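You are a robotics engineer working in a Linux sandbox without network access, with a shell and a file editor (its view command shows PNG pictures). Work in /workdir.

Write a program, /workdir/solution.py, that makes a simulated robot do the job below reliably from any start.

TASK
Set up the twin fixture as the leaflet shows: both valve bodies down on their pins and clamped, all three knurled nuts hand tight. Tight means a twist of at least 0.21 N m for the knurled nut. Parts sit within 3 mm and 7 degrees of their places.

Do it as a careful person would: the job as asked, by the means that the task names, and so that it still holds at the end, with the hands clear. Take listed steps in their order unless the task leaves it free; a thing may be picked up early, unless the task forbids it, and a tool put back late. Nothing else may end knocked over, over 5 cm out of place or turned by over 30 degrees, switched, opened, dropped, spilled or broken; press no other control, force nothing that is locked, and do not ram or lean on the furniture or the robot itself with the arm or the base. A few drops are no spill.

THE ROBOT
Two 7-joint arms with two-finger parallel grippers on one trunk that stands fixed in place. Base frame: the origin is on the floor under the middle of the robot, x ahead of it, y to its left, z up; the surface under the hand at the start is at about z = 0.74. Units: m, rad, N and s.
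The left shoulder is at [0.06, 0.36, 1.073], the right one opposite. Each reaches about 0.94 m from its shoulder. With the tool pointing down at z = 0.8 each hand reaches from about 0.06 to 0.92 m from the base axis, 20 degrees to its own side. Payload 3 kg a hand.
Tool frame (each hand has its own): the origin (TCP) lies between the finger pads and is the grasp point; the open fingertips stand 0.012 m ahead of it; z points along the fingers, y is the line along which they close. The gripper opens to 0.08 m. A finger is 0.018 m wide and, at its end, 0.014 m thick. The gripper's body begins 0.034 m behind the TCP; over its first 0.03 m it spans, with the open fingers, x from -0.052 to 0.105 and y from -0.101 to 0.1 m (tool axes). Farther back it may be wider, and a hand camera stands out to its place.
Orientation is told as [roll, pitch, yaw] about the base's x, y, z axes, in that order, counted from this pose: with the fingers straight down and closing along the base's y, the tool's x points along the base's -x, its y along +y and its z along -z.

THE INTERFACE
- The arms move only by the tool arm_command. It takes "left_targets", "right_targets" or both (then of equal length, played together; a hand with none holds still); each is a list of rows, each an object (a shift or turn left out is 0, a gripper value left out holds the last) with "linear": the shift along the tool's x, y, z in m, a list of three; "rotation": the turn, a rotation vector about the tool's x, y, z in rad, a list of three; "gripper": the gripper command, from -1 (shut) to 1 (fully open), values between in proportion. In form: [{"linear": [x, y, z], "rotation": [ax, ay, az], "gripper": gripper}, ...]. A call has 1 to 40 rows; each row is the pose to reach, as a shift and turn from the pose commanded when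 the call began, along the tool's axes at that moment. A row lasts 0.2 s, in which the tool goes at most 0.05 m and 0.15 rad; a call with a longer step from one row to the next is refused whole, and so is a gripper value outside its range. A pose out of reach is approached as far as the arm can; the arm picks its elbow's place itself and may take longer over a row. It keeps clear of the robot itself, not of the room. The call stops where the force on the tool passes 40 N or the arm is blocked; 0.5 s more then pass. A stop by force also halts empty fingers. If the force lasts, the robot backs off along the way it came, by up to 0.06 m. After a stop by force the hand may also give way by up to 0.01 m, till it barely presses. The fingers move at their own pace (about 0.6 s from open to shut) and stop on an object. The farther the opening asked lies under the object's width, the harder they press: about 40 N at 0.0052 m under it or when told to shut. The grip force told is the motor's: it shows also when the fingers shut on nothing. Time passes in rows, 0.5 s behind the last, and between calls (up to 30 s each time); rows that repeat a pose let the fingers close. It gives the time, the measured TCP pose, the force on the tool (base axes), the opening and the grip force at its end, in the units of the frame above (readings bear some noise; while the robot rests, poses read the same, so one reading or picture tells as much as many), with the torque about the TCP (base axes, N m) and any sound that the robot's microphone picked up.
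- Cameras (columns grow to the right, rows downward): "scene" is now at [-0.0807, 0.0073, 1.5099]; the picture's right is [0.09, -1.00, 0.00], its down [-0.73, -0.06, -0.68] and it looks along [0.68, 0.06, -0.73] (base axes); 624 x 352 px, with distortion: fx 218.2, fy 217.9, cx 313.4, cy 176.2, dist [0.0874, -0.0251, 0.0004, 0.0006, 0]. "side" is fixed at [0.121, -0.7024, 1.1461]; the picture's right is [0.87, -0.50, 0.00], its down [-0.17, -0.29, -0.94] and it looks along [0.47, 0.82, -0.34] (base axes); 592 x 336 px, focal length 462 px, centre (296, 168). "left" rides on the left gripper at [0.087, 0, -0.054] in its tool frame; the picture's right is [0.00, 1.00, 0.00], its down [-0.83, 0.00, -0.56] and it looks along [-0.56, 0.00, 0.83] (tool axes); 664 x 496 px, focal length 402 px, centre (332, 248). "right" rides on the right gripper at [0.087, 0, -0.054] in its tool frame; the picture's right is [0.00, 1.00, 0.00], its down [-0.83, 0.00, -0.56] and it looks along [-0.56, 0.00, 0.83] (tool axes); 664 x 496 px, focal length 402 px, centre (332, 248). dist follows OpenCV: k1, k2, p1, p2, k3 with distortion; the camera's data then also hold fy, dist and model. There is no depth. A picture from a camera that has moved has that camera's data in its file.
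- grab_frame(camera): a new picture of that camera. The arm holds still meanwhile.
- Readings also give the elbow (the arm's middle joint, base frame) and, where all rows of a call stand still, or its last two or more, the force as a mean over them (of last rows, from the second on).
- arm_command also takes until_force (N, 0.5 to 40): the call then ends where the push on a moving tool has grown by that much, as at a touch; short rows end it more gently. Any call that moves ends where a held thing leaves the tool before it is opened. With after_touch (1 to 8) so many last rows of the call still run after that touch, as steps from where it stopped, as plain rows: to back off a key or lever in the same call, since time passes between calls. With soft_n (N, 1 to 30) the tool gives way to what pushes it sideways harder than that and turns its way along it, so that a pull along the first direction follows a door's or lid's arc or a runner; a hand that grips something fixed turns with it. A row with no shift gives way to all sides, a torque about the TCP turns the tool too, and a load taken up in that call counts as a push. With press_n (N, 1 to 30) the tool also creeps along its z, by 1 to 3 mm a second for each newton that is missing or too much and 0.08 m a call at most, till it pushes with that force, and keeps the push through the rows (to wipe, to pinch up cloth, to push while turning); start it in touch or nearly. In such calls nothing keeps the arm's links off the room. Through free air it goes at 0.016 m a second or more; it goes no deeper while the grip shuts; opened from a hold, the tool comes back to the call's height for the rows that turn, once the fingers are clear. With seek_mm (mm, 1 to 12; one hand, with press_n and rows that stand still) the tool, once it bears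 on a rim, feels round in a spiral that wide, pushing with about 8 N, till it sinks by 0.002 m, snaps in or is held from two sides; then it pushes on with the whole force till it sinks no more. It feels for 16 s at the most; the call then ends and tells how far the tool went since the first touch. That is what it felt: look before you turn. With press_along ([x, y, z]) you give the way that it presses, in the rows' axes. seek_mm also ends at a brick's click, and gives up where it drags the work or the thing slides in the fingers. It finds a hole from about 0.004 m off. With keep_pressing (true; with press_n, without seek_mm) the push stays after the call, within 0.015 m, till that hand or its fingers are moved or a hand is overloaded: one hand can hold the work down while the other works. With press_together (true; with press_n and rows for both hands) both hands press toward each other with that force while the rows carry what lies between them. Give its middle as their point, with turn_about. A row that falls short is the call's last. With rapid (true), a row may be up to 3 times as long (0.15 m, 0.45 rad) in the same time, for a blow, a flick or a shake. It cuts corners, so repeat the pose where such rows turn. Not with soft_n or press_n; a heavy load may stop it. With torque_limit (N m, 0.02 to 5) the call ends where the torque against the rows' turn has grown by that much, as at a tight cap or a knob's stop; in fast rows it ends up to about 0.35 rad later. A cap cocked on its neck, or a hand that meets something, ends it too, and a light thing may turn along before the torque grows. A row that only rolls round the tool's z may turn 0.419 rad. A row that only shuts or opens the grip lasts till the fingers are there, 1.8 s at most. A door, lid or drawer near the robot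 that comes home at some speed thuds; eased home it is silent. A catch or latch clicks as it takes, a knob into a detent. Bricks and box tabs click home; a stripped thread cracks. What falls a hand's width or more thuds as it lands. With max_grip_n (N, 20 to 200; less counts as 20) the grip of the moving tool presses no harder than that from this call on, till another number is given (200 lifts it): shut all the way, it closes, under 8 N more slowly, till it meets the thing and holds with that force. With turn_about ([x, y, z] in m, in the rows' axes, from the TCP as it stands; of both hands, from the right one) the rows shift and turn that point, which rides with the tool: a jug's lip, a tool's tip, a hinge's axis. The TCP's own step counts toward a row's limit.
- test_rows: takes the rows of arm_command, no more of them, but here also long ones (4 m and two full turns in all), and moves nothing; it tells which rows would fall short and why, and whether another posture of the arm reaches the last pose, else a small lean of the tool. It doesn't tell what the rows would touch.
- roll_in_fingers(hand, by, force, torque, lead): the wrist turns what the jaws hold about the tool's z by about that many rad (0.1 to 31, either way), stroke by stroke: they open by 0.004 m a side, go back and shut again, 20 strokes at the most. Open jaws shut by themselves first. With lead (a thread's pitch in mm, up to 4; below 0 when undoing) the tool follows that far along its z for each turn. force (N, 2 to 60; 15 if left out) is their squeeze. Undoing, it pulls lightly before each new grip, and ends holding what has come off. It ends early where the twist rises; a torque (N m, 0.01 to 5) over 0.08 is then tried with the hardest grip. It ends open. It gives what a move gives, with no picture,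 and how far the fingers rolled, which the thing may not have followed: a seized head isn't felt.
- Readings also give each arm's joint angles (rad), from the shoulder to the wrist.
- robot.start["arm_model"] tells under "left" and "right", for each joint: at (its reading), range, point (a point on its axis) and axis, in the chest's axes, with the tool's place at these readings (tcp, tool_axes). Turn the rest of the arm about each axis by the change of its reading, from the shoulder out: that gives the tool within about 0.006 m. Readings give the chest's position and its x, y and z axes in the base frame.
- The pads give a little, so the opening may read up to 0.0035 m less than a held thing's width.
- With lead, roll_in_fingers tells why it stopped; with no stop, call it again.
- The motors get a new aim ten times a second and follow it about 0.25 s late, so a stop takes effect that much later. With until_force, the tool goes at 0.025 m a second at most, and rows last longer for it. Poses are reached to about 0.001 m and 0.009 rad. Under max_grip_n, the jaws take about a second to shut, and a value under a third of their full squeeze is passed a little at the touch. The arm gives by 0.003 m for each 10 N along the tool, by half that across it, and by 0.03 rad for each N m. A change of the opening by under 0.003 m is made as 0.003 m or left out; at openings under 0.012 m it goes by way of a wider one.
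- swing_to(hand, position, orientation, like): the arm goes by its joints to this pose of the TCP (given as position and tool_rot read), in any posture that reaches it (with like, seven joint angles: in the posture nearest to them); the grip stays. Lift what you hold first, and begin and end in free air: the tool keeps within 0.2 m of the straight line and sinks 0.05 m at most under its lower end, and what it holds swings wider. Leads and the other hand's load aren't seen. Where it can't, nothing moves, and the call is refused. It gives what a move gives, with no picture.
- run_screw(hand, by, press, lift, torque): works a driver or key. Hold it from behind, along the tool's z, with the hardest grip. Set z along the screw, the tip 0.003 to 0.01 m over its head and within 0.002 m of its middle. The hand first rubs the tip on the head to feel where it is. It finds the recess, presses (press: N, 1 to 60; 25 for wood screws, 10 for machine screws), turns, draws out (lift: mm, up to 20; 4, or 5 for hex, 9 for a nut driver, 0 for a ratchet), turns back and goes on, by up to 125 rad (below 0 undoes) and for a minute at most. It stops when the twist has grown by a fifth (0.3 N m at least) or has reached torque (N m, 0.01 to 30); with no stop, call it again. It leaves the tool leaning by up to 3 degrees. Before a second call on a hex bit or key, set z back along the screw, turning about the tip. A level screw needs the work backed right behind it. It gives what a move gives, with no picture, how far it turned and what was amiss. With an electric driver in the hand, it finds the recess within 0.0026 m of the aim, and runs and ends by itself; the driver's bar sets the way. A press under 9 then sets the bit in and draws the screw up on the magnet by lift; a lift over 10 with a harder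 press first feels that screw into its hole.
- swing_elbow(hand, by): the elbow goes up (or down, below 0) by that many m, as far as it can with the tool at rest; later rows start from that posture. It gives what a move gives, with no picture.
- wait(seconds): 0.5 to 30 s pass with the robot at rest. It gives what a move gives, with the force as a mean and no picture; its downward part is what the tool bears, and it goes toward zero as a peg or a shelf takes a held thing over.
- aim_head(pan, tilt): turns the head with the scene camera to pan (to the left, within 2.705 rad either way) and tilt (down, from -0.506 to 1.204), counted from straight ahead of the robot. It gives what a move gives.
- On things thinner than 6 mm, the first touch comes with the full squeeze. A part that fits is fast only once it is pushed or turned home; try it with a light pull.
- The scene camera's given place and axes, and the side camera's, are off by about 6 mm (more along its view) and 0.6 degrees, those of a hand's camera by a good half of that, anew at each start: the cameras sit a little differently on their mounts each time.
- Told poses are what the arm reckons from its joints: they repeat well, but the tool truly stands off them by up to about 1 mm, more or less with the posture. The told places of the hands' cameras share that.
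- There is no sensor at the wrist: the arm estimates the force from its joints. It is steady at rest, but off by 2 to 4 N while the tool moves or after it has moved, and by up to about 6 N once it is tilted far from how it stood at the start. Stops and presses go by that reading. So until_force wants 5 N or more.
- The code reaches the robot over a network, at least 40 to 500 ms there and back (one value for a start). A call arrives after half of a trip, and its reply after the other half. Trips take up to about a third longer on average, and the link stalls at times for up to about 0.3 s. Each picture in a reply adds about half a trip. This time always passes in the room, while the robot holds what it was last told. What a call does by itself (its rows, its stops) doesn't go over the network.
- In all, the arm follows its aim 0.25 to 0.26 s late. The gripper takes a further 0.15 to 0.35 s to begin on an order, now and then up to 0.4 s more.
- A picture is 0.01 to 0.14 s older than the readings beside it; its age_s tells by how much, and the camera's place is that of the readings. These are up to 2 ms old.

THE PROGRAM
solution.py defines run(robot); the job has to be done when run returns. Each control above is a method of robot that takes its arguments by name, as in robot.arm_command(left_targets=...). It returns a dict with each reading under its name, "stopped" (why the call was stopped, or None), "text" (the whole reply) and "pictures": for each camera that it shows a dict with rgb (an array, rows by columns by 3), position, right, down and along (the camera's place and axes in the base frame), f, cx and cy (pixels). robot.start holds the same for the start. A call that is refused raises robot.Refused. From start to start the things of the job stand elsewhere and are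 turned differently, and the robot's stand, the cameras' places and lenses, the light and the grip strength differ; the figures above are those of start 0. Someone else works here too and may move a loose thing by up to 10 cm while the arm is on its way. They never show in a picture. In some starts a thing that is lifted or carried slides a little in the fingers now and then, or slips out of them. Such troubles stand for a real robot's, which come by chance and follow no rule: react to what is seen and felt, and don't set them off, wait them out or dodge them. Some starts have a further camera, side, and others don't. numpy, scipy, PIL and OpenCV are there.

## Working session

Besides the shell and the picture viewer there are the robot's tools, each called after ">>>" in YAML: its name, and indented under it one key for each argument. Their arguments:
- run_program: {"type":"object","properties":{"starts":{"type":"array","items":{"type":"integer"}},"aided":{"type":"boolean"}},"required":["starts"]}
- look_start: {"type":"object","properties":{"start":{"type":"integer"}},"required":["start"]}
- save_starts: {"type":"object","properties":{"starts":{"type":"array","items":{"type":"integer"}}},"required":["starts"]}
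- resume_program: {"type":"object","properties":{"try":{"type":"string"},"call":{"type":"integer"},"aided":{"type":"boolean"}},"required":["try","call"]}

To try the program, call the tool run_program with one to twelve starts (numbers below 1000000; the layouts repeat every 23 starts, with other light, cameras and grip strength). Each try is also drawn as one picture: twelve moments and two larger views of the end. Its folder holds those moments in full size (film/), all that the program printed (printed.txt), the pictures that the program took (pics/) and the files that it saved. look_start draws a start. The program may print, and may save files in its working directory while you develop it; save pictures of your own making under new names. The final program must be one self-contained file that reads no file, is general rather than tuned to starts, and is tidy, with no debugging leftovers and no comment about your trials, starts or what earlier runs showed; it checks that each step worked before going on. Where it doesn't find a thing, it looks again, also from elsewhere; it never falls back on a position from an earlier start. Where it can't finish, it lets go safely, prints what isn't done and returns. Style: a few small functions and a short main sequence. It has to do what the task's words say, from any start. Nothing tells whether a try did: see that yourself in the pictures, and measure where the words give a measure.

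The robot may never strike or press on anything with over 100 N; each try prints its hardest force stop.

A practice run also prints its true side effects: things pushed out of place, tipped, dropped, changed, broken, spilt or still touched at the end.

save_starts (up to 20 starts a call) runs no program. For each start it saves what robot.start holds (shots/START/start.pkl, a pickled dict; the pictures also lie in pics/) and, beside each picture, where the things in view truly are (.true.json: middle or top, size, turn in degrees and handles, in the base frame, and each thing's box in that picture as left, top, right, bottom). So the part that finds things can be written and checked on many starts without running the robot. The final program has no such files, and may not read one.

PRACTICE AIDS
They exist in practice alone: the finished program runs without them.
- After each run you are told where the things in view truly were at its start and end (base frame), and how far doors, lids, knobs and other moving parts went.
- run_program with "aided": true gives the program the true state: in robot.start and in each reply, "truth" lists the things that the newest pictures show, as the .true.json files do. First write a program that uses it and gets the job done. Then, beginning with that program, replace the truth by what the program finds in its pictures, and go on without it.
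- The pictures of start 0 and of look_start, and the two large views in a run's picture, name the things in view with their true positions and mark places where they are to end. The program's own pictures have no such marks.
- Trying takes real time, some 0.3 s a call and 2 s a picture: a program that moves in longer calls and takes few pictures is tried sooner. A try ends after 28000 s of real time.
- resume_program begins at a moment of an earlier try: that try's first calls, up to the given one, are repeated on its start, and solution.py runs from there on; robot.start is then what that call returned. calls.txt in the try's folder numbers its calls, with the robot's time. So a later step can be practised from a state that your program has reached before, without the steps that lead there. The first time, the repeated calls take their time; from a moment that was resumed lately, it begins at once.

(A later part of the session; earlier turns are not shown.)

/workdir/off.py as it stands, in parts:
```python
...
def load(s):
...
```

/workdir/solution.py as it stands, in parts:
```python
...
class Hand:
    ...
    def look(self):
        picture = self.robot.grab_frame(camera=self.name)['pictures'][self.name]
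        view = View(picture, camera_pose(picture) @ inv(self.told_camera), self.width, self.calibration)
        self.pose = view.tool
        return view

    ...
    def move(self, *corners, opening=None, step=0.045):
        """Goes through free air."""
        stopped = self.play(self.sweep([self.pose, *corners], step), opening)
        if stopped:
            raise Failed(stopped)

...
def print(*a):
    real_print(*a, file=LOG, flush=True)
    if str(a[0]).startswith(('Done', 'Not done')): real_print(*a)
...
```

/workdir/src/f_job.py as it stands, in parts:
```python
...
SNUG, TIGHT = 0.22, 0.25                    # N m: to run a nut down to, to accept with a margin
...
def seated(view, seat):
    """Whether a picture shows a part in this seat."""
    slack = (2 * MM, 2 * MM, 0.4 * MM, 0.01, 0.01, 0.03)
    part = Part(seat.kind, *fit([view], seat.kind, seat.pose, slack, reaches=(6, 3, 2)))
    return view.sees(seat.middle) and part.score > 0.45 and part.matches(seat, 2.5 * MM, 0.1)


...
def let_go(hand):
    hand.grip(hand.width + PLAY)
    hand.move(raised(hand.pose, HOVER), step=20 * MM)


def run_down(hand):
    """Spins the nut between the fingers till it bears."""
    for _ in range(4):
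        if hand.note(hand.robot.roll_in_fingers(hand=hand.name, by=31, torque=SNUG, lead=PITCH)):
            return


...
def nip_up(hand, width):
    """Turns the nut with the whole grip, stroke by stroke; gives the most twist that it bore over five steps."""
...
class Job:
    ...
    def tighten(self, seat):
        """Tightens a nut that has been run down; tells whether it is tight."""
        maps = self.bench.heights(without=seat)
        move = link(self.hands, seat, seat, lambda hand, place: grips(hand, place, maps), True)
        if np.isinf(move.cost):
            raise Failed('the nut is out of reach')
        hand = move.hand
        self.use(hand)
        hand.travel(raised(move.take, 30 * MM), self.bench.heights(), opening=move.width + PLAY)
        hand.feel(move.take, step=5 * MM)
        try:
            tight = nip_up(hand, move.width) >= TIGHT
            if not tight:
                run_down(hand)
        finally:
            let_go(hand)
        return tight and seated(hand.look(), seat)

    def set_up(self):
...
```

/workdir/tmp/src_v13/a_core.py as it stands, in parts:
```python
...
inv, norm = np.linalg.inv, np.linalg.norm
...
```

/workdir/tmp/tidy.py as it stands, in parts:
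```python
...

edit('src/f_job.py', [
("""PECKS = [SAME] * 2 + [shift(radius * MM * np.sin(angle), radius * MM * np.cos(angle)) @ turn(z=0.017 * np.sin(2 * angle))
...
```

```bash
cd /workdir && python3 - <<'EOF'
p='src/f_job.py';s=open(p).read()
old="""            tight = nip_up(hand, move.width) >= TIGHT
            if not tight:
                run_down(hand)
        finally:
            let_go(hand)
        return tight and seated(hand.look(), seat)
"""
new="""            borne = nip_up(hand, move.width)
            print(f'{seat.kind.name}: it bears a twist of {borne:.2f} N m')
            if borne < TIGHT:
                run_down(hand)
        finally:
            let_go(hand)
        return borne >= TIGHT and seated(hand.look(), seat)
"""
assert old in s
open(p,'w').write(s.replace(old,new))
EOF
rm -rf tmp/src_v14; cp -r src tmp/src_v14; ./build.sh; awk 'length>120' solution.py; grep -n -i -E "open\(|pickle|truth|DEV|spy" solution.py; python3 -m pyflakes solution.py 2>/dev/null; md5sum solution.py
```

```text
1457 solution.py
89a7c0521638057f5e76c3a9a47fc659  solution.py
```

>>> run_program:
  starts: [153,154,155,156,157,158,159,160,161,162,163,164]

```text
start 153: the program ran to its end; ended at 1672 s after 498 calls; force stops 0; side effects: none; picture: runs/030_start153/film.png
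truly, at the start (base frame, m): locating pin middle [0.675, 0.497, 0.757], turned 43.0 degrees; locating pin middle [0.415, 0.087, 0.757], turned -151.0 degrees; locating pin middle [0.406, 0.135, 0.757], turned -82.0 degrees; locating pin middle [0.713, 0.2, 0.757], turned -21.0 degrees; heel post middle [0.542, 0.228, 0.764], turned 175.0 degrees; valve body middle [0.759, 0.351, 0.75], turned 151.0 degrees; strap clamp middle [0.48, 0.073, 0.746], turned -65.0 degrees; heel post middle [0.451, 0.532, 0.764], turned 25.0 degrees; valve body middle [0.482, 0.363, 0.75], turned 36.0 degrees; strap clamp middle [0.423, -0.018, 0.746], turned -150.0 degrees; bridge clamp middle [0.667, -0.477, 0.748], turned -99.0 degrees; thick washer middle [0.721, -0.093, 0.763], turned -123.0 degrees; thick washer middle [0.688, -0.144, 0.763], turned -123.0 degrees; thick washer middle [0.656, -0.194, 0.763], turned -123.0 degrees; knurled nut middle [0.501, -0.175, 0.749], turned 29.0 degrees; knurled nut middle [0.741, -0.303, 0.749], turned -22.0 degrees
truly, at the end (base frame, m): locating pin middle [0.59, 0.122, 0.765], turned 16.0 degrees; locating pin middle [0.59, -0.022, 0.765], turned -123.0 degrees; locating pin middle [0.59, 0.022, 0.765], turned -127.0 degrees; locating pin middle [0.59, 0.078, 0.765], turned -66.0 degrees; heel post middle [0.59, -0.084, 0.772], turned -168.0 degrees; valve body middle [0.59, -0.001, 0.78], turned 90.0 degrees; strap clamp middle [0.59, -0.06, 0.796], turned 90.0 degrees; heel post middle [0.59, 0.184, 0.772], turned -35.0 degrees; valve body middle [0.591, 0.1, 0.78], turned -90.0 degrees; strap clamp middle [0.59, 0.16, 0.796], turned -89.0 degrees; bridge clamp middle [0.591, 0.05, 0.793], turned -90.0 degrees; thick washer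 middle [0.59, 0.05, 0.804], turned -123.0 degrees; thick washer middle [0.59, -0.054, 0.804], turned -94.0 degrees; knurled nut middle [0.59, 0.154, 0.816], turned 124.0 degrees; knurled nut middle [0.59, 0.05, 0.816], turned -17.0 degrees; knurled nut middle [0.59, -0.054, 0.816], turned -105.0 degrees
locating pin: stopped in row 11 (left hand): the held thing left the tool; the commanded pose is now the measured one
strap clamp: stopped in row 23 (left hand): the held thing left the tool; the commanded pose is now the measured one
knurled nut: it bears a twist of 0.46 N m
knurled nut: it bears a twist of 0.51 N m
knurled nut: it bears a twist of 0.48 N m
Done: all parts are seated and the nuts are tight.

start 154: the program ran to its end; ended at 1451 s after 635 calls; force stops 0; side effects: none; picture: runs/030_start154/film.png
truly, at the start (base frame, m): locating pin middle [0.599, 0.04, 0.757], turned 7.0 degrees; locating pin middle [0.638, 0.112, 0.757], turned 150.0 degrees; locating pin middle [0.949, 0.3, 0.757], turned 85.0 degrees; locating pin middle [0.702, 0.231, 0.757], turned 170.0 degrees; heel post middle [0.558, 0.173, 0.764], turned 132.0 degrees; valve body middle [0.627, 0.38, 0.75], turned -153.0 degrees; strap clamp middle [0.606, -0.335, 0.746], turned -91.0 degrees; heel post middle [0.835, 0.393, 0.764], turned 164.0 degrees; valve body middle [0.588, -0.024, 0.75], turned 21.0 degrees; strap clamp middle [0.682, -0.304, 0.746], turned 126.0 degrees; bridge clamp middle [0.582, -0.109, 0.748], turned -175.0 degrees; thick washer middle [0.836, -0.278, 0.763], turned -96.0 degrees; thick washer middle [0.829, -0.337, 0.763], turned -96.0 degrees; thick washer middle [0.823, -0.397, 0.763], turned -96.0 degrees; knurled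 nut middle [0.849, -0.112, 0.749], turned 6.0 degrees; knurled nut middle [0.802, -0.515, 0.749], turned 39.0 degrees
truly, at the end (base frame, m): locating pin middle [0.74, -0.122, 0.765], turned -8.0 degrees; locating pin middle [0.74, -0.078, 0.765], turned 134.0 degrees; locating pin middle [0.74, 0.022, 0.765], turned 116.0 degrees; locating pin middle [0.74, -0.022, 0.765], turned 139.0 degrees; heel post middle [0.74, -0.184, 0.772], turned 117.0 degrees; valve body middle [0.74, 0.001, 0.78], turned 90.0 degrees; strap clamp middle [0.74, -0.16, 0.796], turned 91.0 degrees; heel post middle [0.74, 0.084, 0.772], turned 148.0 degrees; valve body middle [0.74, -0.1, 0.78], turned 90.0 degrees; strap clamp middle [0.741, 0.061, 0.796], turned -90.0 degrees; bridge clamp middle [0.741, -0.05, 0.793], turned -90.0 degrees; thick washer middle [0.739, 0.054, 0.804], turned -129.0 degrees; thick washer middle [0.741, -0.05, 0.804], turned -52.0 degrees; thick washer middle [0.74, -0.154, 0.804], turned -50.0 degrees; knurled nut middle [0.74, 0.054, 0.816], turned -15.0 degrees; knurled nut middle [0.74, -0.154, 0.816], turned 88.0 degrees
knurled nut: it bears a twist of 0.41 N m
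knurled nut: it bears a twist of 0.34 N m
knurled nut: it bears a twist of 0.31 N m
Done: all parts are seated and the nuts are tight.

start 155: the program ran to its end; ended at 1706 s after 555 calls; force stops 0; side effects: none; picture: runs/030_start155/film.png
truly, at the start (base frame, m): locating pin middle [0.88, 0.368, 0.757], turned 114.0 degrees; locating pin middle [0.831, 0.021, 0.757], turned 110.0 degrees; locating pin middle [0.865, 0.132, 0.757], turned -2.0 degrees; locating pin middle [0.611, 0.437, 0.757], turned -163.0 degrees; heel post middle [0.592, 0.075, 0.764], turned -28.0 degrees; valve body middle [0.597, 0.302, 0.75], turned 0.0 degrees; strap clamp middle [0.612, -0.205, 0.746], turned -102.0 degrees; heel post middle [0.606, -0.06, 0.764], turned -166.0 degrees; valve body middle [0.629, 0.149, 0.75], turned 158.0 degrees; strap clamp middle [0.707, -0.541, 0.746], turned -143.0 degrees; bridge clamp middle [0.573, -0.391, 0.748], turned -96.0 degrees; thick washer middle [0.822, -0.329, 0.763], turned -125.0 degrees; thick washer middle [0.788, -0.378, 0.763], turned -125.0 degrees; thick washer middle [0.754, -0.427, 0.763], turned -125.0 degrees; knurled nut middle [0.554, -0.101, 0.749], turned 134.0 degrees; knurled nut middle [0.628, -0.347, 0.749], turned 70.0 degrees
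truly, at the end (base frame, m): locating pin middle [0.74, -0.122, 0.765], turned 29.0 degrees; locating pin middle [0.74, 0.022, 0.765], turned -74.0 degrees; heel post middle [0.74, 0.084, 0.772], turned -57.0 degrees; valve body middle [0.74, 0.0, 0.78], turned -90.0 degrees; strap clamp middle [0.739, 0.062, 0.796], turned -91.0 degrees; heel post middle [0.74, -0.184, 0.772], turned -149.0 degrees; valve body middle [0.741, -0.1, 0.78], turned 90.0 degrees; strap clamp middle [0.739, -0.161, 0.796], turned 92.0 degrees; bridge clamp middle [0.74, -0.05, 0.793], turned -89.0 degrees; thick washer middle [0.74, 0.055, 0.804], turned -137.0 degrees; thick washer middle [0.74, -0.051, 0.804], turned -76.0 degrees; thick washer middle [0.739, -0.154, 0.804], turned -76.0 degrees; knurled nut middle [0.74, -0.05, 0.816], turned 133.0 degrees; knurled nut middle [0.74, -0.154, 0.816], turned 118.0 degrees; knurled nut middle [0.74, 0.054, 0.816], turned 145.0 degrees
locating pin: stopped in row 16 (left hand): the held thing left the tool; the commanded pose is now the measured one
locating pin: stopped in row 5 (left hand): the held thing left the tool; the commanded pose is now the measured one
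knurled nut: it bears a twist of 0.48 N m
knurled nut: it bears a twist of 0.48 N m
knurled nut: it bears a twist of 0.46 N m
Done: all parts are seated and the nuts are tight.

start 156: the program ran to its end; ended at 1301 s after 534 calls; force stops 0; side effects: none; picture: runs/030_start156/film.png
truly, at the start (base frame, m): locating pin middle [0.603, 0.443, 0.757], turned -7.0 degrees; locating pin middle [0.745, 0.345, 0.763], turned -128.0 degrees; locating pin middle [0.76, 0.097, 0.757], turned 118.0 degrees; locating pin middle [0.474, 0.174, 0.757], turned 106.0 degrees; heel post middle [0.861, 0.237, 0.764], turned -7.0 degrees; valve body middle [0.467, 0.085, 0.75], turned 82.0 degrees; strap clamp middle [0.549, -0.334, 0.746], turned -26.0 degrees; heel post middle [0.769, 0.432, 0.764], turned 111.0 degrees; valve body middle [0.747, -0.034, 0.75], turned -177.0 degrees; strap clamp middle [0.44, -0.373, 0.746], turned 96.0 degrees; bridge clamp middle [0.449, -0.232, 0.748], turned -84.0 degrees; thick washer middle [0.651, -0.263, 0.763], turned -70.0 degrees; thick washer middle [0.672, -0.319, 0.763], turned -70.0 degrees; thick washer middle [0.693, -0.375, 0.763], turned -70.0 degrees; knurled nut middle [0.573, -0.213, 0.749], turned -162.0 degrees; knurled nut middle [0.76, -0.122, 0.749], turned -81.0 degrees
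truly, at the end (base frame, m): locating pin middle [0.64, 0.072, 0.765], turned -36.0 degrees; locating pin middle [0.64, 0.028, 0.765], turned -159.0 degrees; locating pin middle [0.64, -0.072, 0.765], turned 53.0 degrees; locating pin middle [0.64, -0.028, 0.765], turned 89.0 degrees; heel post middle [0.64, 0.134, 0.772], turned -22.0 degrees; valve body middle [0.641, 0.05, 0.78], turned 90.0 degrees; strap clamp middle [0.64, 0.111, 0.796], turned -90.0 degrees; heel post middle [0.64, -0.134, 0.772], turned 36.0 degrees; valve body middle [0.64, -0.051, 0.78], turned 89.0 degrees; strap clamp middle [0.64, -0.111, 0.796], turned 91.0 degrees; bridge clamp middle [0.64, -0.001, 0.793], turned -90.0 degrees; thick washer middle [0.641, 0.104, 0.804], turned -40.0 degrees; thick washer middle [0.64, -0.001, 0.804], turned -45.0 degrees; thick washer middle [0.64, -0.105, 0.804], turned -39.0 degrees; knurled nut middle [0.64, -0.104, 0.816], turned -147.0 degrees; knurled nut middle [0.64, 0.0, 0.816], turned -6.0 degrees
knurled nut: it bears a twist of 0.42 N m
knurled nut: it bears a twist of 0.41 N m
knurled nut: it bears a twist of 0.51 N m
Done: all parts are seated and the nuts are tight.

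start 157: the program ran to its end; ended at 1519 s after 572 calls; force stops 0; side effects: none; picture: runs/030_start157/film.png
truly, at the start (base frame, m): locating pin middle [0.593, 0.448, 0.757], turned -179.0 degrees; locating pin middle [0.467, 0.422, 0.757], turned 79.0 degrees; locating pin middle [0.629, 0.491, 0.757], turned 107.0 degrees; locating pin middle [0.784, 0.052, 0.757], turned -15.0 degrees; heel post middle [0.819, 0.346, 0.764], turned -113.0 degrees; valve body middle [0.534, 0.151, 0.75], turned 162.0 degrees; strap clamp middle [0.784, -0.078, 0.746], turned -133.0 degrees; heel post middle [0.673, 0.59, 0.764], turned -83.0 degrees; valve body middle [0.577, 0.253, 0.75], turned 21.0 degrees; strap clamp middle [0.526, -0.258, 0.746], turned -8.0 degrees; bridge clamp middle [0.518, 0.053, 0.748], turned 63.0 degrees; thick washer middle [0.788, -0.183, 0.763], turned -80.0 degrees; thick washer middle [0.798, -0.242, 0.763], turned -80.0 degrees; thick washer middle [0.809, -0.301, 0.763], turned -80.0 degrees; knurled nut middle [0.577, 0.038, 0.749], turned -19.0 degrees; knurled nut middle [0.63, -0.175, 0.749], turned -162.0 degrees
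truly, at the end (base frame, m): locating pin middle [0.69, 0.072, 0.765], turned -164.0 degrees; locating pin middle [0.69, 0.028, 0.765], turned 31.0 degrees; locating pin middle [0.69, 0.128, 0.765], turned 76.0 degrees; locating pin middle [0.69, 0.172, 0.765], turned 126.0 degrees; heel post middle [0.69, -0.034, 0.772], turned -98.0 degrees; valve body middle [0.691, 0.049, 0.78], turned 90.0 degrees; strap clamp middle [0.691, 0.211, 0.796], turned -90.0 degrees; heel post middle [0.69, 0.234, 0.772], turned -129.0 degrees; valve body middle [0.69, 0.15, 0.78], turned -90.0 degrees; strap clamp middle [0.69, -0.011, 0.796], turned 90.0 degrees; bridge clamp middle [0.69, 0.1, 0.793], turned 91.0 degrees; thick washer middle [0.69, 0.203, 0.804], turned -78.0 degrees; thick washer middle [0.689, 0.099, 0.804], turned -35.0 degrees; knurled nut middle [0.69, 0.204, 0.816], turned -32.0 degrees; knurled nut middle [0.69, 0.1, 0.816], turned -140.0 degrees; knurled nut middle [0.69, -0.004, 0.816], turned 1.0 degrees
locating pin: the grip missed
locating pin: it is not where it was seen
strap clamp: stopped in row 6 (right hand): the held thing left the tool; the commanded pose is now the measured one
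knurled nut: it bears a twist of 0.38 N m
knurled nut: it bears a twist of 0.47 N m
knurled nut: it bears a twist of 0.47 N m
Done: all parts are seated and the nuts are tight.

start 158: the program ran to its end; ended at 1612 s after 627 calls; force stops 0; side effects: none; picture: runs/030_start158/film.png
truly, at the start (base frame, m): locating pin middle [0.633, 0.442, 0.757], turned 80.0 degrees; locating pin middle [0.762, 0.063, 0.757], turned -53.0 degrees; locating pin middle [0.588, 0.344, 0.757], turned -29.0 degrees; locating pin middle [0.753, 0.186, 0.757], turned -129.0 degrees; heel post middle [0.53, 0.125, 0.764], turned 96.0 degrees; valve body middle [0.471, 0.208, 0.75], turned 135.0 degrees; strap clamp middle [0.521, -0.037, 0.746], turned 23.0 degrees; heel post middle [0.459, 0.285, 0.764], turned -32.0 degrees; valve body middle [0.459, 0.032, 0.75], turned -177.0 degrees; strap clamp middle [0.491, -0.306, 0.746], turned 32.0 degrees; bridge clamp middle [0.748, -0.033, 0.748], turned 39.0 degrees; thick washer middle [0.817, -0.245, 0.763], turned -105.0 degrees; thick washer middle [0.802, -0.303, 0.763], turned -105.0 degrees; thick washer middle [0.787, -0.362, 0.763], turned -105.0 degrees; knurled nut middle [0.63, -0.301, 0.749], turned 68.0 degrees; knurled nut middle [0.504, -0.39, 0.749], turned 161.0 degrees
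truly, at the end (base frame, m): locating pin middle [0.64, 0.072, 0.765], turned -76.0 degrees; locating pin middle [0.64, -0.072, 0.765], turned -160.0 degrees; locating pin middle [0.64, 0.028, 0.765], turned -60.0 degrees; locating pin middle [0.64, -0.028, 0.765], turned -160.0 degrees; heel post middle [0.64, -0.134, 0.772], turned 65.0 degrees; valve body middle [0.641, 0.05, 0.78], turned 90.0 degrees; strap clamp middle [0.641, 0.111, 0.796], turned -90.0 degrees; heel post middle [0.64, 0.134, 0.772], turned -48.0 degrees; valve body middle [0.641, -0.05, 0.78], turned -90.0 degrees; strap clamp middle [0.641, -0.11, 0.796], turned 90.0 degrees; bridge clamp middle [0.64, 0.001, 0.793], turned 90.0 degrees; thick washer middle [0.641, 0.104, 0.804], turned -88.0 degrees; thick washer middle [0.64, -0.001, 0.804], turned -75.0 degrees; thick washer middle [0.64, -0.105, 0.804], turned -16.0 degrees; knurled nut middle [0.64, 0.0, 0.816], turned 156.0 degrees; knurled nut middle [0.64, -0.104, 0.816], turned -128.0 degrees
locating pin: the grip missed
knurled nut: it bears a twist of 0.31 N m
knurled nut: it bears a twist of 0.25 N m
knurled nut: it bears a twist of 0.26 N m
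Done: all parts are seated and the nuts are tight.

start 159: the program ran to its end; ended at 1459 s after 493 calls; force stops 0; side effects: none; picture: runs/030_start159/film.png
truly, at the start (base frame, m): locating pin middle [0.835, -0.106, 0.757], turned -57.0 degrees; locating pin middle [0.613, 0.143, 0.757], turned -31.0 degrees; locating pin middle [0.584, -0.082, 0.757], turned -136.0 degrees; locating pin middle [0.868, 0.088, 0.757], turned -82.0 degrees; heel post middle [0.569, 0.407, 0.764], turned 138.0 degrees; valve body middle [0.624, 0.316, 0.75], turned -70.0 degrees; strap clamp middle [0.636, -0.382, 0.746], turned -91.0 degrees; heel post middle [0.703, 0.165, 0.764], turned 25.0 degrees; valve body middle [0.58, 0.005, 0.75], turned -151.0 degrees; strap clamp middle [0.606, -0.249, 0.746], turned -90.0 degrees; bridge clamp middle [0.785, -0.53, 0.748], turned -5.0 degrees; thick washer middle [0.84, -0.243, 0.763], turned -86.0 degrees; thick washer middle [0.845, -0.303, 0.763], turned -86.0 degrees; thick washer middle [0.849, -0.363, 0.763], turned -86.0 degrees; knurled nut middle [0.759, -0.272, 0.749], turned -24.0 degrees; knurled nut middle [0.594, -0.176, 0.749], turned -154.0 degrees
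truly, at the end (base frame, m): locating pin middle [0.74, -0.122, 0.765], turned 168.0 degrees; locating pin middle [0.74, -0.022, 0.765], turned 14.0 degrees; locating pin middle [0.74, -0.078, 0.765], turned -136.0 degrees; locating pin middle [0.74, 0.022, 0.765], turned 179.0 degrees; heel post middle [0.74, 0.084, 0.772], turned 109.0 degrees; valve body middle [0.741, 0.0, 0.78], turned -90.0 degrees; strap clamp middle [0.741, -0.161, 0.796], turned 90.0 degrees; heel post middle [0.74, -0.184, 0.772], turned 58.0 degrees; valve body middle [0.74, -0.1, 0.78], turned 90.0 degrees; strap clamp middle [0.741, 0.06, 0.796], turned -90.0 degrees; bridge clamp middle [0.74, -0.049, 0.793], turned 90.0 degrees; thick washer middle [0.741, 0.054, 0.804], turned -70.0 degrees; thick washer middle [0.739, -0.05, 0.804], turned 53.0 degrees; thick washer middle [0.74, -0.155, 0.804], turned 1.0 degrees; knurled nut middle [0.74, -0.154, 0.816], turned 29.0 degrees; knurled nut middle [0.74, 0.054, 0.816], turned -76.0 degrees
valve body: stopped in row 6 (right hand): the held thing left the tool; the commanded pose is now the measured one
valve body: stopped in row 32 (right hand): the held thing left the tool; the commanded pose is now the measured one
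strap clamp: stopped in row 6 (right hand): the held thing left the tool; the commanded pose is now the measured one
washer: stopped in row 34 (right hand): the held thing left the tool; the commanded pose is now the measured one
knurled nut: it bears a twist of 0.48 N m
knurled nut: it bears a twist of 0.54 N m
knurled nut: it bears a twist of 0.49 N m
Done: all parts are seated and the nuts are tight.

start 160: the program ran to its end; ended at 1298 s after 358 calls; force stops 0; side effects: none; picture: runs/030_start160/film.png
truly, at the start (base frame, m): locating pin middle [0.514, 0.217, 0.757], turned -10.0 degrees; locating pin middle [0.525, 0.167, 0.757], turned -65.0 degrees; locating pin middle [0.477, 0.374, 0.757], turned 19.0 degrees; locating pin middle [0.816, 0.256, 0.757], turned -163.0 degrees; heel post middle [0.527, 0.095, 0.764], turned -140.0 degrees; valve body middle [0.468, 0.295, 0.75], turned -124.0 degrees; strap clamp middle [0.53, -0.444, 0.746], turned -126.0 degrees; heel post middle [0.475, 0.0, 0.764], turned -65.0 degrees; valve body middle [0.465, 0.077, 0.75], turned -86.0 degrees; strap clamp middle [0.696, -0.463, 0.746], turned 79.0 degrees; bridge clamp middle [0.409, -0.294, 0.748], turned -127.0 degrees; thick washer middle [0.663, -0.254, 0.763], turned -90.0 degrees; thick washer middle [0.663, -0.314, 0.763], turned -90.0 degrees; thick washer middle [0.663, -0.374, 0.763], turned -90.0 degrees; knurled nut middle [0.595, -0.209, 0.749], turned -105.0 degrees; knurled nut middle [0.706, -0.09, 0.749], turned 83.0 degrees
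truly, at the end (base frame, m): locating pin middle [0.59, -0.028, 0.765], turned -24.0 degrees; locating pin middle [0.59, -0.072, 0.765], turned -106.0 degrees; locating pin middle [0.59, 0.072, 0.765], turned 19.0 degrees; locating pin middle [0.59, 0.028, 0.765], turned -164.0 degrees; heel post middle [0.59, -0.134, 0.772], turned -126.0 degrees; valve body middle [0.59, 0.05, 0.78], turned -90.0 degrees; strap clamp middle [0.59, 0.111, 0.796], turned -90.0 degrees; heel post middle [0.59, 0.134, 0.772], turned -111.0 degrees; valve body middle [0.59, -0.05, 0.78], turned -91.0 degrees; strap clamp middle [0.59, -0.11, 0.796], turned 92.0 degrees; bridge clamp middle [0.591, 0.0, 0.793], turned -90.0 degrees; thick washer middle [0.59, -0.104, 0.804], turned -119.0 degrees; knurled nut middle [0.59, -0.104, 0.816], turned -107.0 degrees; knurled nut middle [0.59, 0.104, 0.816], turned -123.0 degrees; knurled nut middle [0.59, 0.0, 0.816], turned -44.0 degrees
washer: stopped in row 39 (right hand): the held thing left the tool; the commanded pose is now the measured one
knurled nut: it bears a twist of 0.50 N m
knurled nut: it bears a twist of 0.46 N m
knurled nut: it bears a twist of 0.47 N m
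Done: all parts are seated and the nuts are tight.

start 161: the program ran to its end; ended at 1438 s after 440 calls; force stops 0; side effects: none; picture: runs/030_start161/film.png
truly, at the start (base frame, m): locating pin middle [0.449, 0.426, 0.757], turned -53.0 degrees; locating pin middle [0.574, 0.574, 0.757], turned -28.0 degrees; locating pin middle [0.435, -0.022, 0.757], turned 67.0 degrees; locating pin middle [0.49, 0.129, 0.757], turned 22.0 degrees; heel post middle [0.549, 0.28, 0.764], turned 95.0 degrees; valve body middle [0.522, 0.422, 0.75], turned 156.0 degrees; strap clamp middle [0.901, -0.158, 0.746], turned 54.0 degrees; heel post middle [0.704, 0.264, 0.764], turned 153.0 degrees; valve body middle [0.492, 0.203, 0.75], turned 110.0 degrees; strap clamp middle [0.498, -0.101, 0.746], turned -109.0 degrees; bridge clamp middle [0.827, -0.228, 0.748], turned -83.0 degrees; thick washer middle [0.695, -0.198, 0.763], turned -73.0 degrees; thick washer middle [0.712, -0.256, 0.763], turned -73.0 degrees; thick washer middle [0.729, -0.313, 0.763], turned -73.0 degrees; knurled nut middle [0.536, 0.087, 0.749], turned 170.0 degrees; knurled nut middle [0.483, -0.243, 0.749], turned 94.0 degrees
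truly, at the end (base frame, m): locating pin middle [0.64, 0.128, 0.765], turned -99.0 degrees; locating pin middle [0.64, 0.172, 0.765], turned -54.0 degrees; locating pin middle [0.64, 0.028, 0.765], turned 80.0 degrees; locating pin middle [0.64, 0.072, 0.765], turned 8.0 degrees; heel post middle [0.64, 0.234, 0.772], turned 50.0 degrees; valve body middle [0.64, 0.15, 0.78], turned 90.0 degrees; strap clamp middle [0.64, 0.211, 0.796], turned -90.0 degrees; heel post middle [0.64, -0.034, 0.772], turned 93.0 degrees; valve body middle [0.64, 0.049, 0.78], turned 90.0 degrees; strap clamp middle [0.64, -0.011, 0.796], turned 91.0 degrees; bridge clamp middle [0.64, 0.1, 0.793], turned -90.0 degrees; thick washer middle [0.64, 0.204, 0.804], turned -75.0 degrees; thick washer middle [0.64, 0.099, 0.804], turned -30.0 degrees; thick washer middle [0.64, -0.004, 0.804], turned 18.0 degrees; knurled nut middle [0.64, 0.204, 0.816], turned 169.0 degrees; knurled nut middle [0.64, -0.004, 0.816], turned 142.0 degrees
knurled nut: it bears a twist of 0.48 N m
knurled nut: it bears a twist of 0.48 N m
knurled nut: it bears a twist of 0.44 N m
Done: all parts are seated and the nuts are tight.

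start 162: the program ran to its end; ended at 1158 s after 353 calls; force stops 0; side effects: none; picture: runs/030_start162/film.png
truly, at the start (base frame, m): locating pin middle [0.499, 0.024, 0.757], turned -21.0 degrees; locating pin middle [0.648, 0.312, 0.757], turned 35.0 degrees; locating pin middle [0.829, 0.36, 0.757], turned 142.0 degrees; locating pin middle [0.716, 0.467, 0.757], turned -138.0 degrees; heel post middle [0.634, 0.234, 0.764], turned -127.0 degrees; valve body middle [0.562, 0.373, 0.75], turned 56.0 degrees; strap clamp middle [0.552, 0.048, 0.746], turned -71.0 degrees; heel post middle [0.837, -0.099, 0.764], turned 59.0 degrees; valve body middle [0.562, 0.229, 0.75], turned -108.0 degrees; strap clamp middle [0.627, -0.39, 0.746], turned -125.0 degrees; bridge clamp middle [0.826, -0.302, 0.748], turned -43.0 degrees; thick washer middle [0.744, -0.284, 0.763], turned -86.0 degrees; thick washer middle [0.748, -0.344, 0.763], turned -86.0 degrees; thick washer middle [0.752, -0.404, 0.763], turned -86.0 degrees; knurled nut middle [0.553, -0.035, 0.749], turned 78.0 degrees; knurled nut middle [0.591, -0.098, 0.749], turned -163.0 degrees
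truly, at the end (base frame, m): locating pin middle [0.69, -0.072, 0.765], turned -46.0 degrees; locating pin middle [0.69, -0.028, 0.765], turned 21.0 degrees; locating pin middle [0.69, 0.028, 0.765], turned 111.0 degrees; locating pin middle [0.69, 0.072, 0.765], turned -151.0 degrees; heel post middle [0.69, 0.134, 0.772], turned -140.0 degrees; valve body middle [0.69, 0.05, 0.78], turned 90.0 degrees; strap clamp middle [0.691, 0.111, 0.796], turned -90.0 degrees; heel post middle [0.69, -0.134, 0.772], turned 102.0 degrees; valve body middle [0.69, -0.051, 0.78], turned -90.0 degrees; strap clamp middle [0.69, -0.11, 0.796], turned 91.0 degrees; bridge clamp middle [0.691, 0.0, 0.793], turned -90.0 degrees; thick washer middle [0.69, 0.104, 0.804], turned -71.0 degrees; thick washer middle [0.69, -0.001, 0.804], turned -56.0 degrees; thick washer middle [0.69, -0.105, 0.804], turned -41.0 degrees; knurled nut middle [0.69, 0.104, 0.816], turned 96.0 degrees; knurled nut middle [0.69, 0.0, 0.816], turned -75.0 degrees
knurled nut: it bears a twist of 0.47 N m
knurled nut: it bears a twist of 0.50 N m
knurled nut: it bears a twist of 0.47 N m
Done: all parts are seated and the nuts are tight.

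start 163: the program ran to its end; ended at 1551 s after 653 calls; force stops 0; side effects: none; picture: runs/030_start163/film.png
truly, at the start (base frame, m): locating pin middle [0.496, 0.006, 0.757], turned -99.0 degrees; locating pin middle [0.772, 0.211, 0.757], turned 153.0 degrees; locating pin middle [0.748, 0.284, 0.757], turned -75.0 degrees; locating pin middle [0.504, 0.077, 0.749], turned -90.0 degrees; heel post middle [0.542, 0.42, 0.764], turned -148.0 degrees; valve body middle [0.435, 0.144, 0.75], turned 123.0 degrees; strap clamp middle [0.625, -0.514, 0.746], turned 163.0 degrees; heel post middle [0.473, 0.379, 0.764], turned -138.0 degrees; valve body middle [0.431, -0.028, 0.75], turned 165.0 degrees; strap clamp middle [0.421, -0.557, 0.746], turned -37.0 degrees; bridge clamp middle [0.486, -0.273, 0.748], turned 82.0 degrees; thick washer middle [0.651, -0.296, 0.763], turned -83.0 degrees; thick washer middle [0.658, -0.355, 0.763], turned -83.0 degrees; thick washer middle [0.666, -0.415, 0.763], turned -83.0 degrees; knurled nut middle [0.424, -0.117, 0.749], turned -1.0 degrees; knurled nut middle [0.514, -0.432, 0.749], turned 84.0 degrees
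truly, at the end (base frame, m): locating pin middle [0.59, -0.122, 0.765], turned -166.0 degrees; locating pin middle [0.59, -0.022, 0.765], turned 166.0 degrees; locating pin middle [0.59, -0.078, 0.765], turned -119.0 degrees; locating pin middle [0.59, 0.022, 0.765], turned -162.0 degrees; heel post middle [0.59, 0.084, 0.772], turned -179.0 degrees; valve body middle [0.59, 0.0, 0.78], turned 89.0 degrees; strap clamp middle [0.59, 0.061, 0.796], turned -89.0 degrees; heel post middle [0.59, -0.184, 0.772], turned 117.0 degrees; valve body middle [0.59, -0.1, 0.78], turned 90.0 degrees; strap clamp middle [0.59, -0.161, 0.796], turned 90.0 degrees; bridge clamp middle [0.59, -0.05, 0.793], turned 91.0 degrees; thick washer middle [0.59, 0.053, 0.804], turned -97.0 degrees; thick washer middle [0.59, -0.05, 0.804], turned -38.0 degrees; thick washer middle [0.59, -0.154, 0.804], turned -37.0 degrees; knurled nut middle [0.59, -0.05, 0.816], turned -3.0 degrees; knurled nut middle [0.59, -0.154, 0.816], turned 170.0 degrees
locating pin: stopped in row 6 (left hand): the held thing left the tool; the commanded pose is now the measured one
locating pin: the grip missed
knurled nut: it bears a twist of 0.34 N m
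knurled nut: it bears a twist of 0.36 N m
knurled nut: it bears a twist of 0.46 N m
Done: all parts are seated and the nuts are tight.

start 164: the program ran to its end; ended at 1364 s after 490 calls; force stops 0; side effects: none; picture: runs/030_start164/film.png
truly, at the start (base frame, m): locating pin middle [0.51, 0.284, 0.749], turned 89.0 degrees; locating pin middle [0.432, 0.403, 0.757], turned -5.0 degrees; locating pin middle [0.771, 0.496, 0.757], turned -5.0 degrees; locating pin middle [0.432, 0.294, 0.757], turned 10.0 degrees; heel post middle [0.454, 0.235, 0.764], turned 6.0 degrees; valve body middle [0.445, 0.664, 0.75], turned -165.0 degrees; strap clamp middle [0.541, -0.038, 0.746], turned -33.0 degrees; heel post middle [0.542, 0.618, 0.764], turned 75.0 degrees; valve body middle [0.43, 0.153, 0.75], turned 166.0 degrees; strap clamp middle [0.426, 0.001, 0.746], turned -131.0 degrees; bridge clamp middle [0.51, -0.141, 0.748], turned -167.0 degrees; thick washer middle [0.783, -0.073, 0.763], turned -122.0 degrees; thick washer middle [0.751, -0.124, 0.763], turned -122.0 degrees; thick washer middle [0.72, -0.175, 0.763], turned -122.0 degrees; knurled nut middle [0.438, -0.268, 0.749], turned -90.0 degrees; knurled nut middle [0.735, -0.272, 0.749], turned 54.0 degrees
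truly, at the end (base frame, m): locating pin middle [0.59, 0.272, 0.765], turned -16.0 degrees; locating pin middle [0.59, 0.172, 0.765], turned -22.0 degrees; locating pin middle [0.59, 0.228, 0.765], turned 9.0 degrees; locating pin middle [0.59, 0.128, 0.765], turned -47.0 degrees; heel post middle [0.59, 0.066, 0.772], turned -9.0 degrees; valve body middle [0.591, 0.25, 0.78], turned 90.0 degrees; strap clamp middle [0.591, 0.089, 0.796], turned 90.0 degrees; heel post middle [0.59, 0.334, 0.772], turned 7.0 degrees; valve body middle [0.59, 0.149, 0.78], turned 90.0 degrees; strap clamp middle [0.591, 0.311, 0.796], turned -90.0 degrees; bridge clamp middle [0.59, 0.2, 0.793], turned -90.0 degrees; thick washer middle [0.728, -0.142, 0.742], turned -83.0 degrees; knurled nut middle [0.438, -0.268, 0.749], turned -90.0 degrees; knurled nut middle [0.735, -0.272, 0.749], turned 54.0 degrees; knurled nut middle [0.386, -0.114, 0.749], turned -140.0 degrees; green pallet middle [0.45, -0.795, 0.752], turned -89.0 degrees
locating pin: something is in the way
heel post: stopped in row 15 (left hand): the held thing left the tool; the commanded pose is now the measured one
washer: stopped in row 7 (right hand): the held thing left the tool; the commanded pose is now the measured one
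washer: the grip missed
washer: the grip missed
washer: the grip missed
washer: the grip missed
washer: it is not where it was seen
washer: the grip missed
washer: the grip missed
washer: the grip missed
washer: the grip missed
washer: the grip missed
washer: the grip missed
washer: something is in the way
washer: the grip missed
washer: the grip missed
washer: something is in the way
washer: the grip missed
Not done, still to be seated: washer, knurled nut, knurled nut, knurled nut
```

View /workdir/runs/030_start164/film.png

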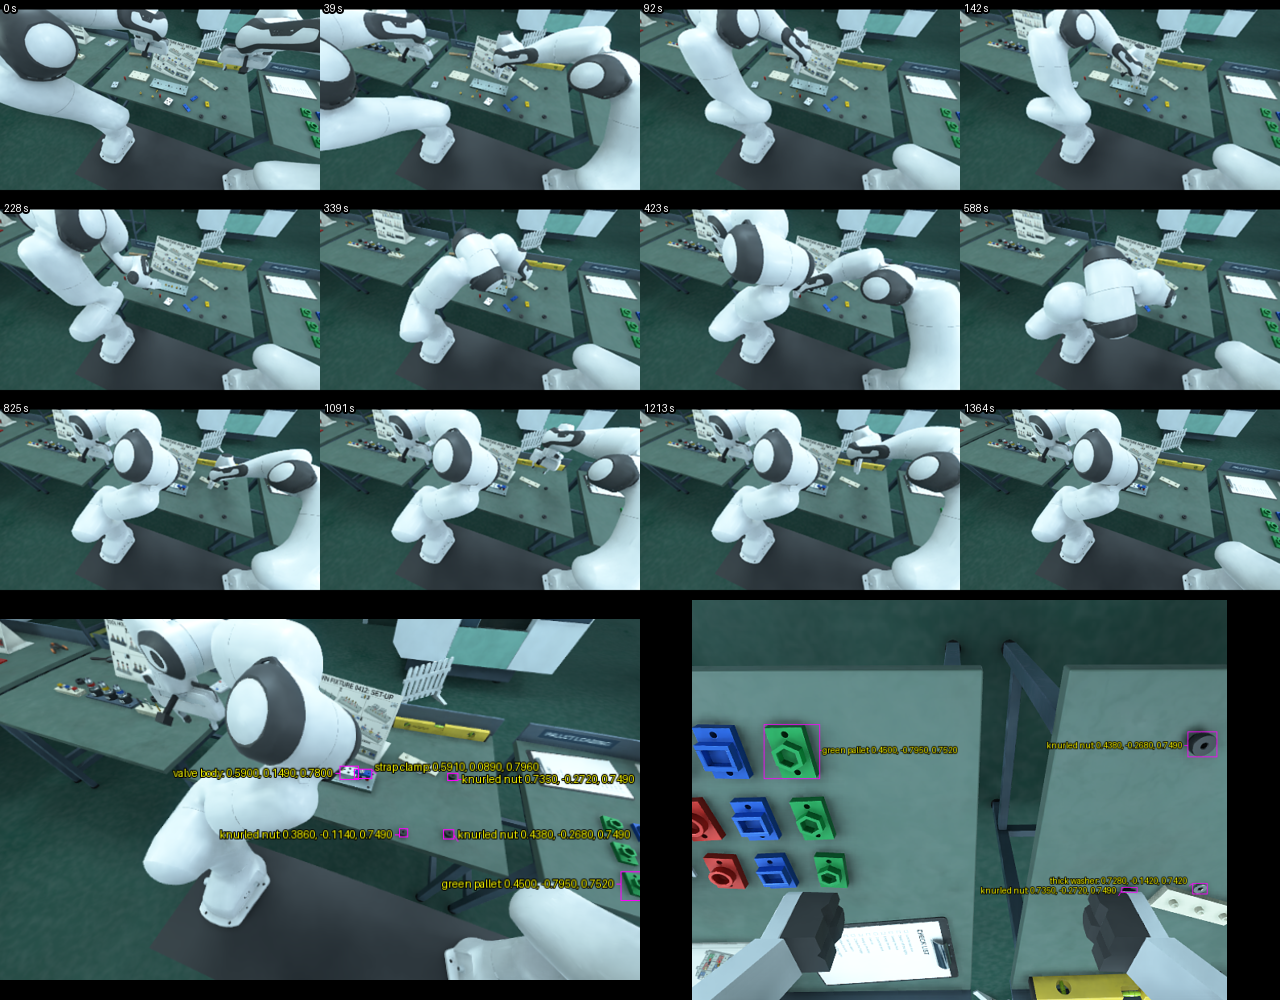

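```bash
cd /workdir; ls runs/030_start164/pics | grep png | tr '\n' ' '; echo; grep -n grab_frame runs/030_start164/calls.txt | awk '{printf "%s ", $1}' | sed 's/[0-9]*://g'; cat t26.py | head -30
```

```text
000_left.png 000_right.png 000_scene.png 000_side.png 003_left.png 006_left.png 008_left.png 011_left.png 014_right.png 017_right.png 019_right.png 022_right.png 024_right.png 027_right.png 029_right.png 032_right.png 036_left.png 039_left.png 041_left.png 044_left.png 048_left.png 055_left.png 058_left.png 063_left.png 067_left.png 073_left.png 077_left.png 081_left.png 088_left.png 092_left.png 096_left.png 108_left.png 113_left.png 115_left.png 118_left.png 122_left.png 128_left.png 135_left.png 142_left.png 148_left.png 154_left.png 158_left.png 162_left.png 167_left.png 171_left.png 175_left.png 181_left.png 185_left.png 189_right.png 195_right.png 199_right.png 204_left.png 212_left.png 215_left.png 217_left.png 220_left.png 226_left.png 230_left.png 234_right.png 240_right.png 244_right.png 247_right.png 254_right.png 258_right.png 263_left.png 268_left.png 272_left.png 277_right.png 285_right.png 287_right.png 289_right.png 293_right.png 298_right.png 302_right.png 304_right.png 306_right.png 308_right.png 312_right.png 317_right.png 321_right.png 325_right.png 332_right.png 334_right.png 336_right.png 340_right.png 347_right.png 349_right.png 351_right.png 354_right.png 362_right.png 364_right.png 366_right.png 369_right.png 377_right.png 379_right.png 381_right.png 384_right.png 388_right.png 391_right.png 393_right.png 396_right.png 403_right.png 405_right.png 407_right.png 411_right.png 418_right.png 420_right.png 422_right.png 425_right.png 433_right.png 435_right.png 437_right.png 440_right.png 448_right.png 450_right.png 452_right.png 455_right.png 463_right.png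 471_right.png 473_right.png 475_right.png 478_right.png 482_right.png 484_right.png 486_right.png 490_right.png 497_right.png 499_right.png 501_right.png 504_right.png 511_right.png 513_right.png 515_right.png 519_right.png 523_right.png 525_right.png 527_right.png 530_right.png 537_right.png 539_right.png 541_right.png 
3 5 7 9 12 14 16 18 20 22 24 26 29 31 33 35 38 43 46 50 53 58 62 65 70 74 77 87 91 93 95 98 103 109 115 121 126 130 133 138 142 145 150 154 158 163 167 171 179 181 183 186 191 195 199 204 208 211 217 221 225 230 234 238 246 248 250 253 258 262 264 266 268 271 276 280 283 290 292 294 297 304 306 308 311 318 320 322 325 332 334 336 339 343 345 347 350 357 359 361 364 371 373 375 378 385 387 389 392 399 401 403 406 414 421 423 425 428 432 434 436 439 446 448 450 453 460 462 464 467 471 473 475 478 485 487 489 from off import *
import re
C=pickle.load(open('tmp/cal3.pkl','rb'))
def pics(d):
    T=open(f'{d}/texts.txt').read().split('\n#');fs=[f for f in sorted(glob.glob(f'{d}/pics/*.png'),key=lambda f:int(f.split('/')[-1].split('_')[0])) if '/000_' not in f]
    return dict(zip([int(b.lstrip('#').split()[0]) for b in T if 'grab_frame' in b.split('\n')[0]],fs))
def view_at(d,f,w):
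    arm='left' if 'left' in f else 'right';x,pl=C[d,arm][:2];return view_of(f,Calibration(twist(x[:6]),C[d,'left'][1]@inv(pl)),w)
if __name__=='__main__':
  for d in ['runs/014_start'+s for s in sys.argv[1:]]:
    P=pics(d);L=open(d+'/printed.txt').read().splitlines();fx=C[d,'left'][1];print(d);first=False
    for i,l in enumerate(L):
        if re.match(r'#\d+ t\d+ [a-z].* -> ',l):name=l.split(' c')[0][:40]+(' c'+l.split(' c')[1][:12] if 'clamp' in l else '');first='STOPOVER' not in l
        if 'in hand' in l and first:
            first=False;v=view_at(d,P[int(l.split()[0][1:])],float(re.search(r' w ([\d.]+)',l)[1])*MM)
            p,s=fit([v],PLATE,fx,(1.5*MM,1.5*MM,0,0,0,0));e=edges(v,PLATE,p,2)
            n=0
            while i+2*n<len(L) and 'in hand' in L[i+2*n]:n+=1
            print(f'  {name:42s}',((p-fx)[:2,3]*1e3).round(1),f'sc {s:.2f} n {len(e[3])} pecks {n}')
```

```bash
cd /workdir/runs/030_start164/pics && python3 ../../../mm.py 4 0.55 325_right.png 332_right.png 334_right.png 340_right.png 354_right.png 369_right.png 384_right.png 396_right.png 411_right.png 425_right.png 440_right.png 455_right.png 463_right.png 490_right.png 504_right.png 530_right.png 2>&1 | tail -1; ls /workdir/tmp/o.png; cat /workdir/mm.py
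```

```text
/workdir/tmp/o.png
import cv2,numpy as np,sys
def mont(files,out,cols=2,rot=True,scale=1):
    ims=[cv2.imread(f) for f in files]
    if rot: ims=[cv2.rotate(i,cv2.ROTATE_180) for i in ims]
    for f,i in zip(files,ims): cv2.putText(i,f.split('/')[-1],(5,15),0,0.5,(0,255,255),1)
    while len(ims)%cols: ims.append(np.zeros_like(ims[0]))
    im=np.vstack([np.hstack(ims[i:i+cols]) for i in range(0,len(ims),cols)])
    if scale!=1: im=cv2.resize(im,None,fx=scale,fy=scale,interpolation=cv2.INTER_AREA if scale<1 else cv2.INTER_CUBIC)
    cv2.imwrite(out,im)
if __name__=='__main__':
    mont(sys.argv[3:],'tmp/o.png',int(sys.argv[1]),scale=float(sys.argv[2]))
```

```bash
cd /workdir && P=runs/030_start164/pics; python3 mm.py 4 0.6 $(for n in 325 332 334 340 354 369 384 396 411 425 440 455 463 490 504 530; do echo $P/${n}_right.png; done); python3 - <<'EOF'
import json,glob,numpy as np
for n in (325,340,354,369,384,396,411,425,440,455,463,478,490,504,519,530):
    d=json.load(open(f'/workdir/runs/030_start164/pics/{n}_right.json'))
    A=np.array([d['right'],d['down'],d['along']]).T
    C=np.array([[0, -0.8268, -0.5625, 0.0867], [1, 0, 0, 0], [0, -0.5625, 0.8268, -0.0538], [0, 0, 0, 1]])
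    T=np.eye(4);T[:3,:3]=A;T[:3,3]=d['position'];T=T@np.linalg.inv(C)
    print(n,(T[:3,3]*1e3).round(1),'yaw',round(np.degrees(np.arctan2(T[1,1],T[0,1]))-90),'pitch',round(np.degrees(np.arctan2(T[2,0],-T[2,2]))))
EOF
```

```text
325 [ 692.2 -131.9  820.3] yaw -20 pitch 17
340 [ 723.  -142.1  824.4] yaw 60 pitch 0
354 [ 723.5 -142.7  824.5] yaw 76 pitch 0
369 [ 726.5 -140.4  825.7] yaw 40 pitch 0
384 [ 724.7 -141.7  824.3] yaw -150 pitch 0
396 [ 725.  -140.2  828.4] yaw 70 pitch 17
411 [ 724.1 -142.9  827.8] yaw 60 pitch -17
425 [ 724.8 -141.9  826.9] yaw 50 pitch 17
440 [ 724.7 -141.5  828.4] yaw 40 pitch -17
455 [633.5  15.6 816.4] yaw 80 pitch -9
463 [ 724.1 -147.9  826.5] yaw 90 pitch 8
478 [ 730.1 -140.2  824.9] yaw 20 pitch 0
490 [ 725.1 -148.3  826.4] yaw 90 pitch -9
504 [ 732.  -137.6  828.4] yaw 30 pitch 17
519 [ 726.4 -141.7  828.1] yaw 20 pitch -17
530 [ 724.5 -145.   827.3] yaw -270 pitch 26
```

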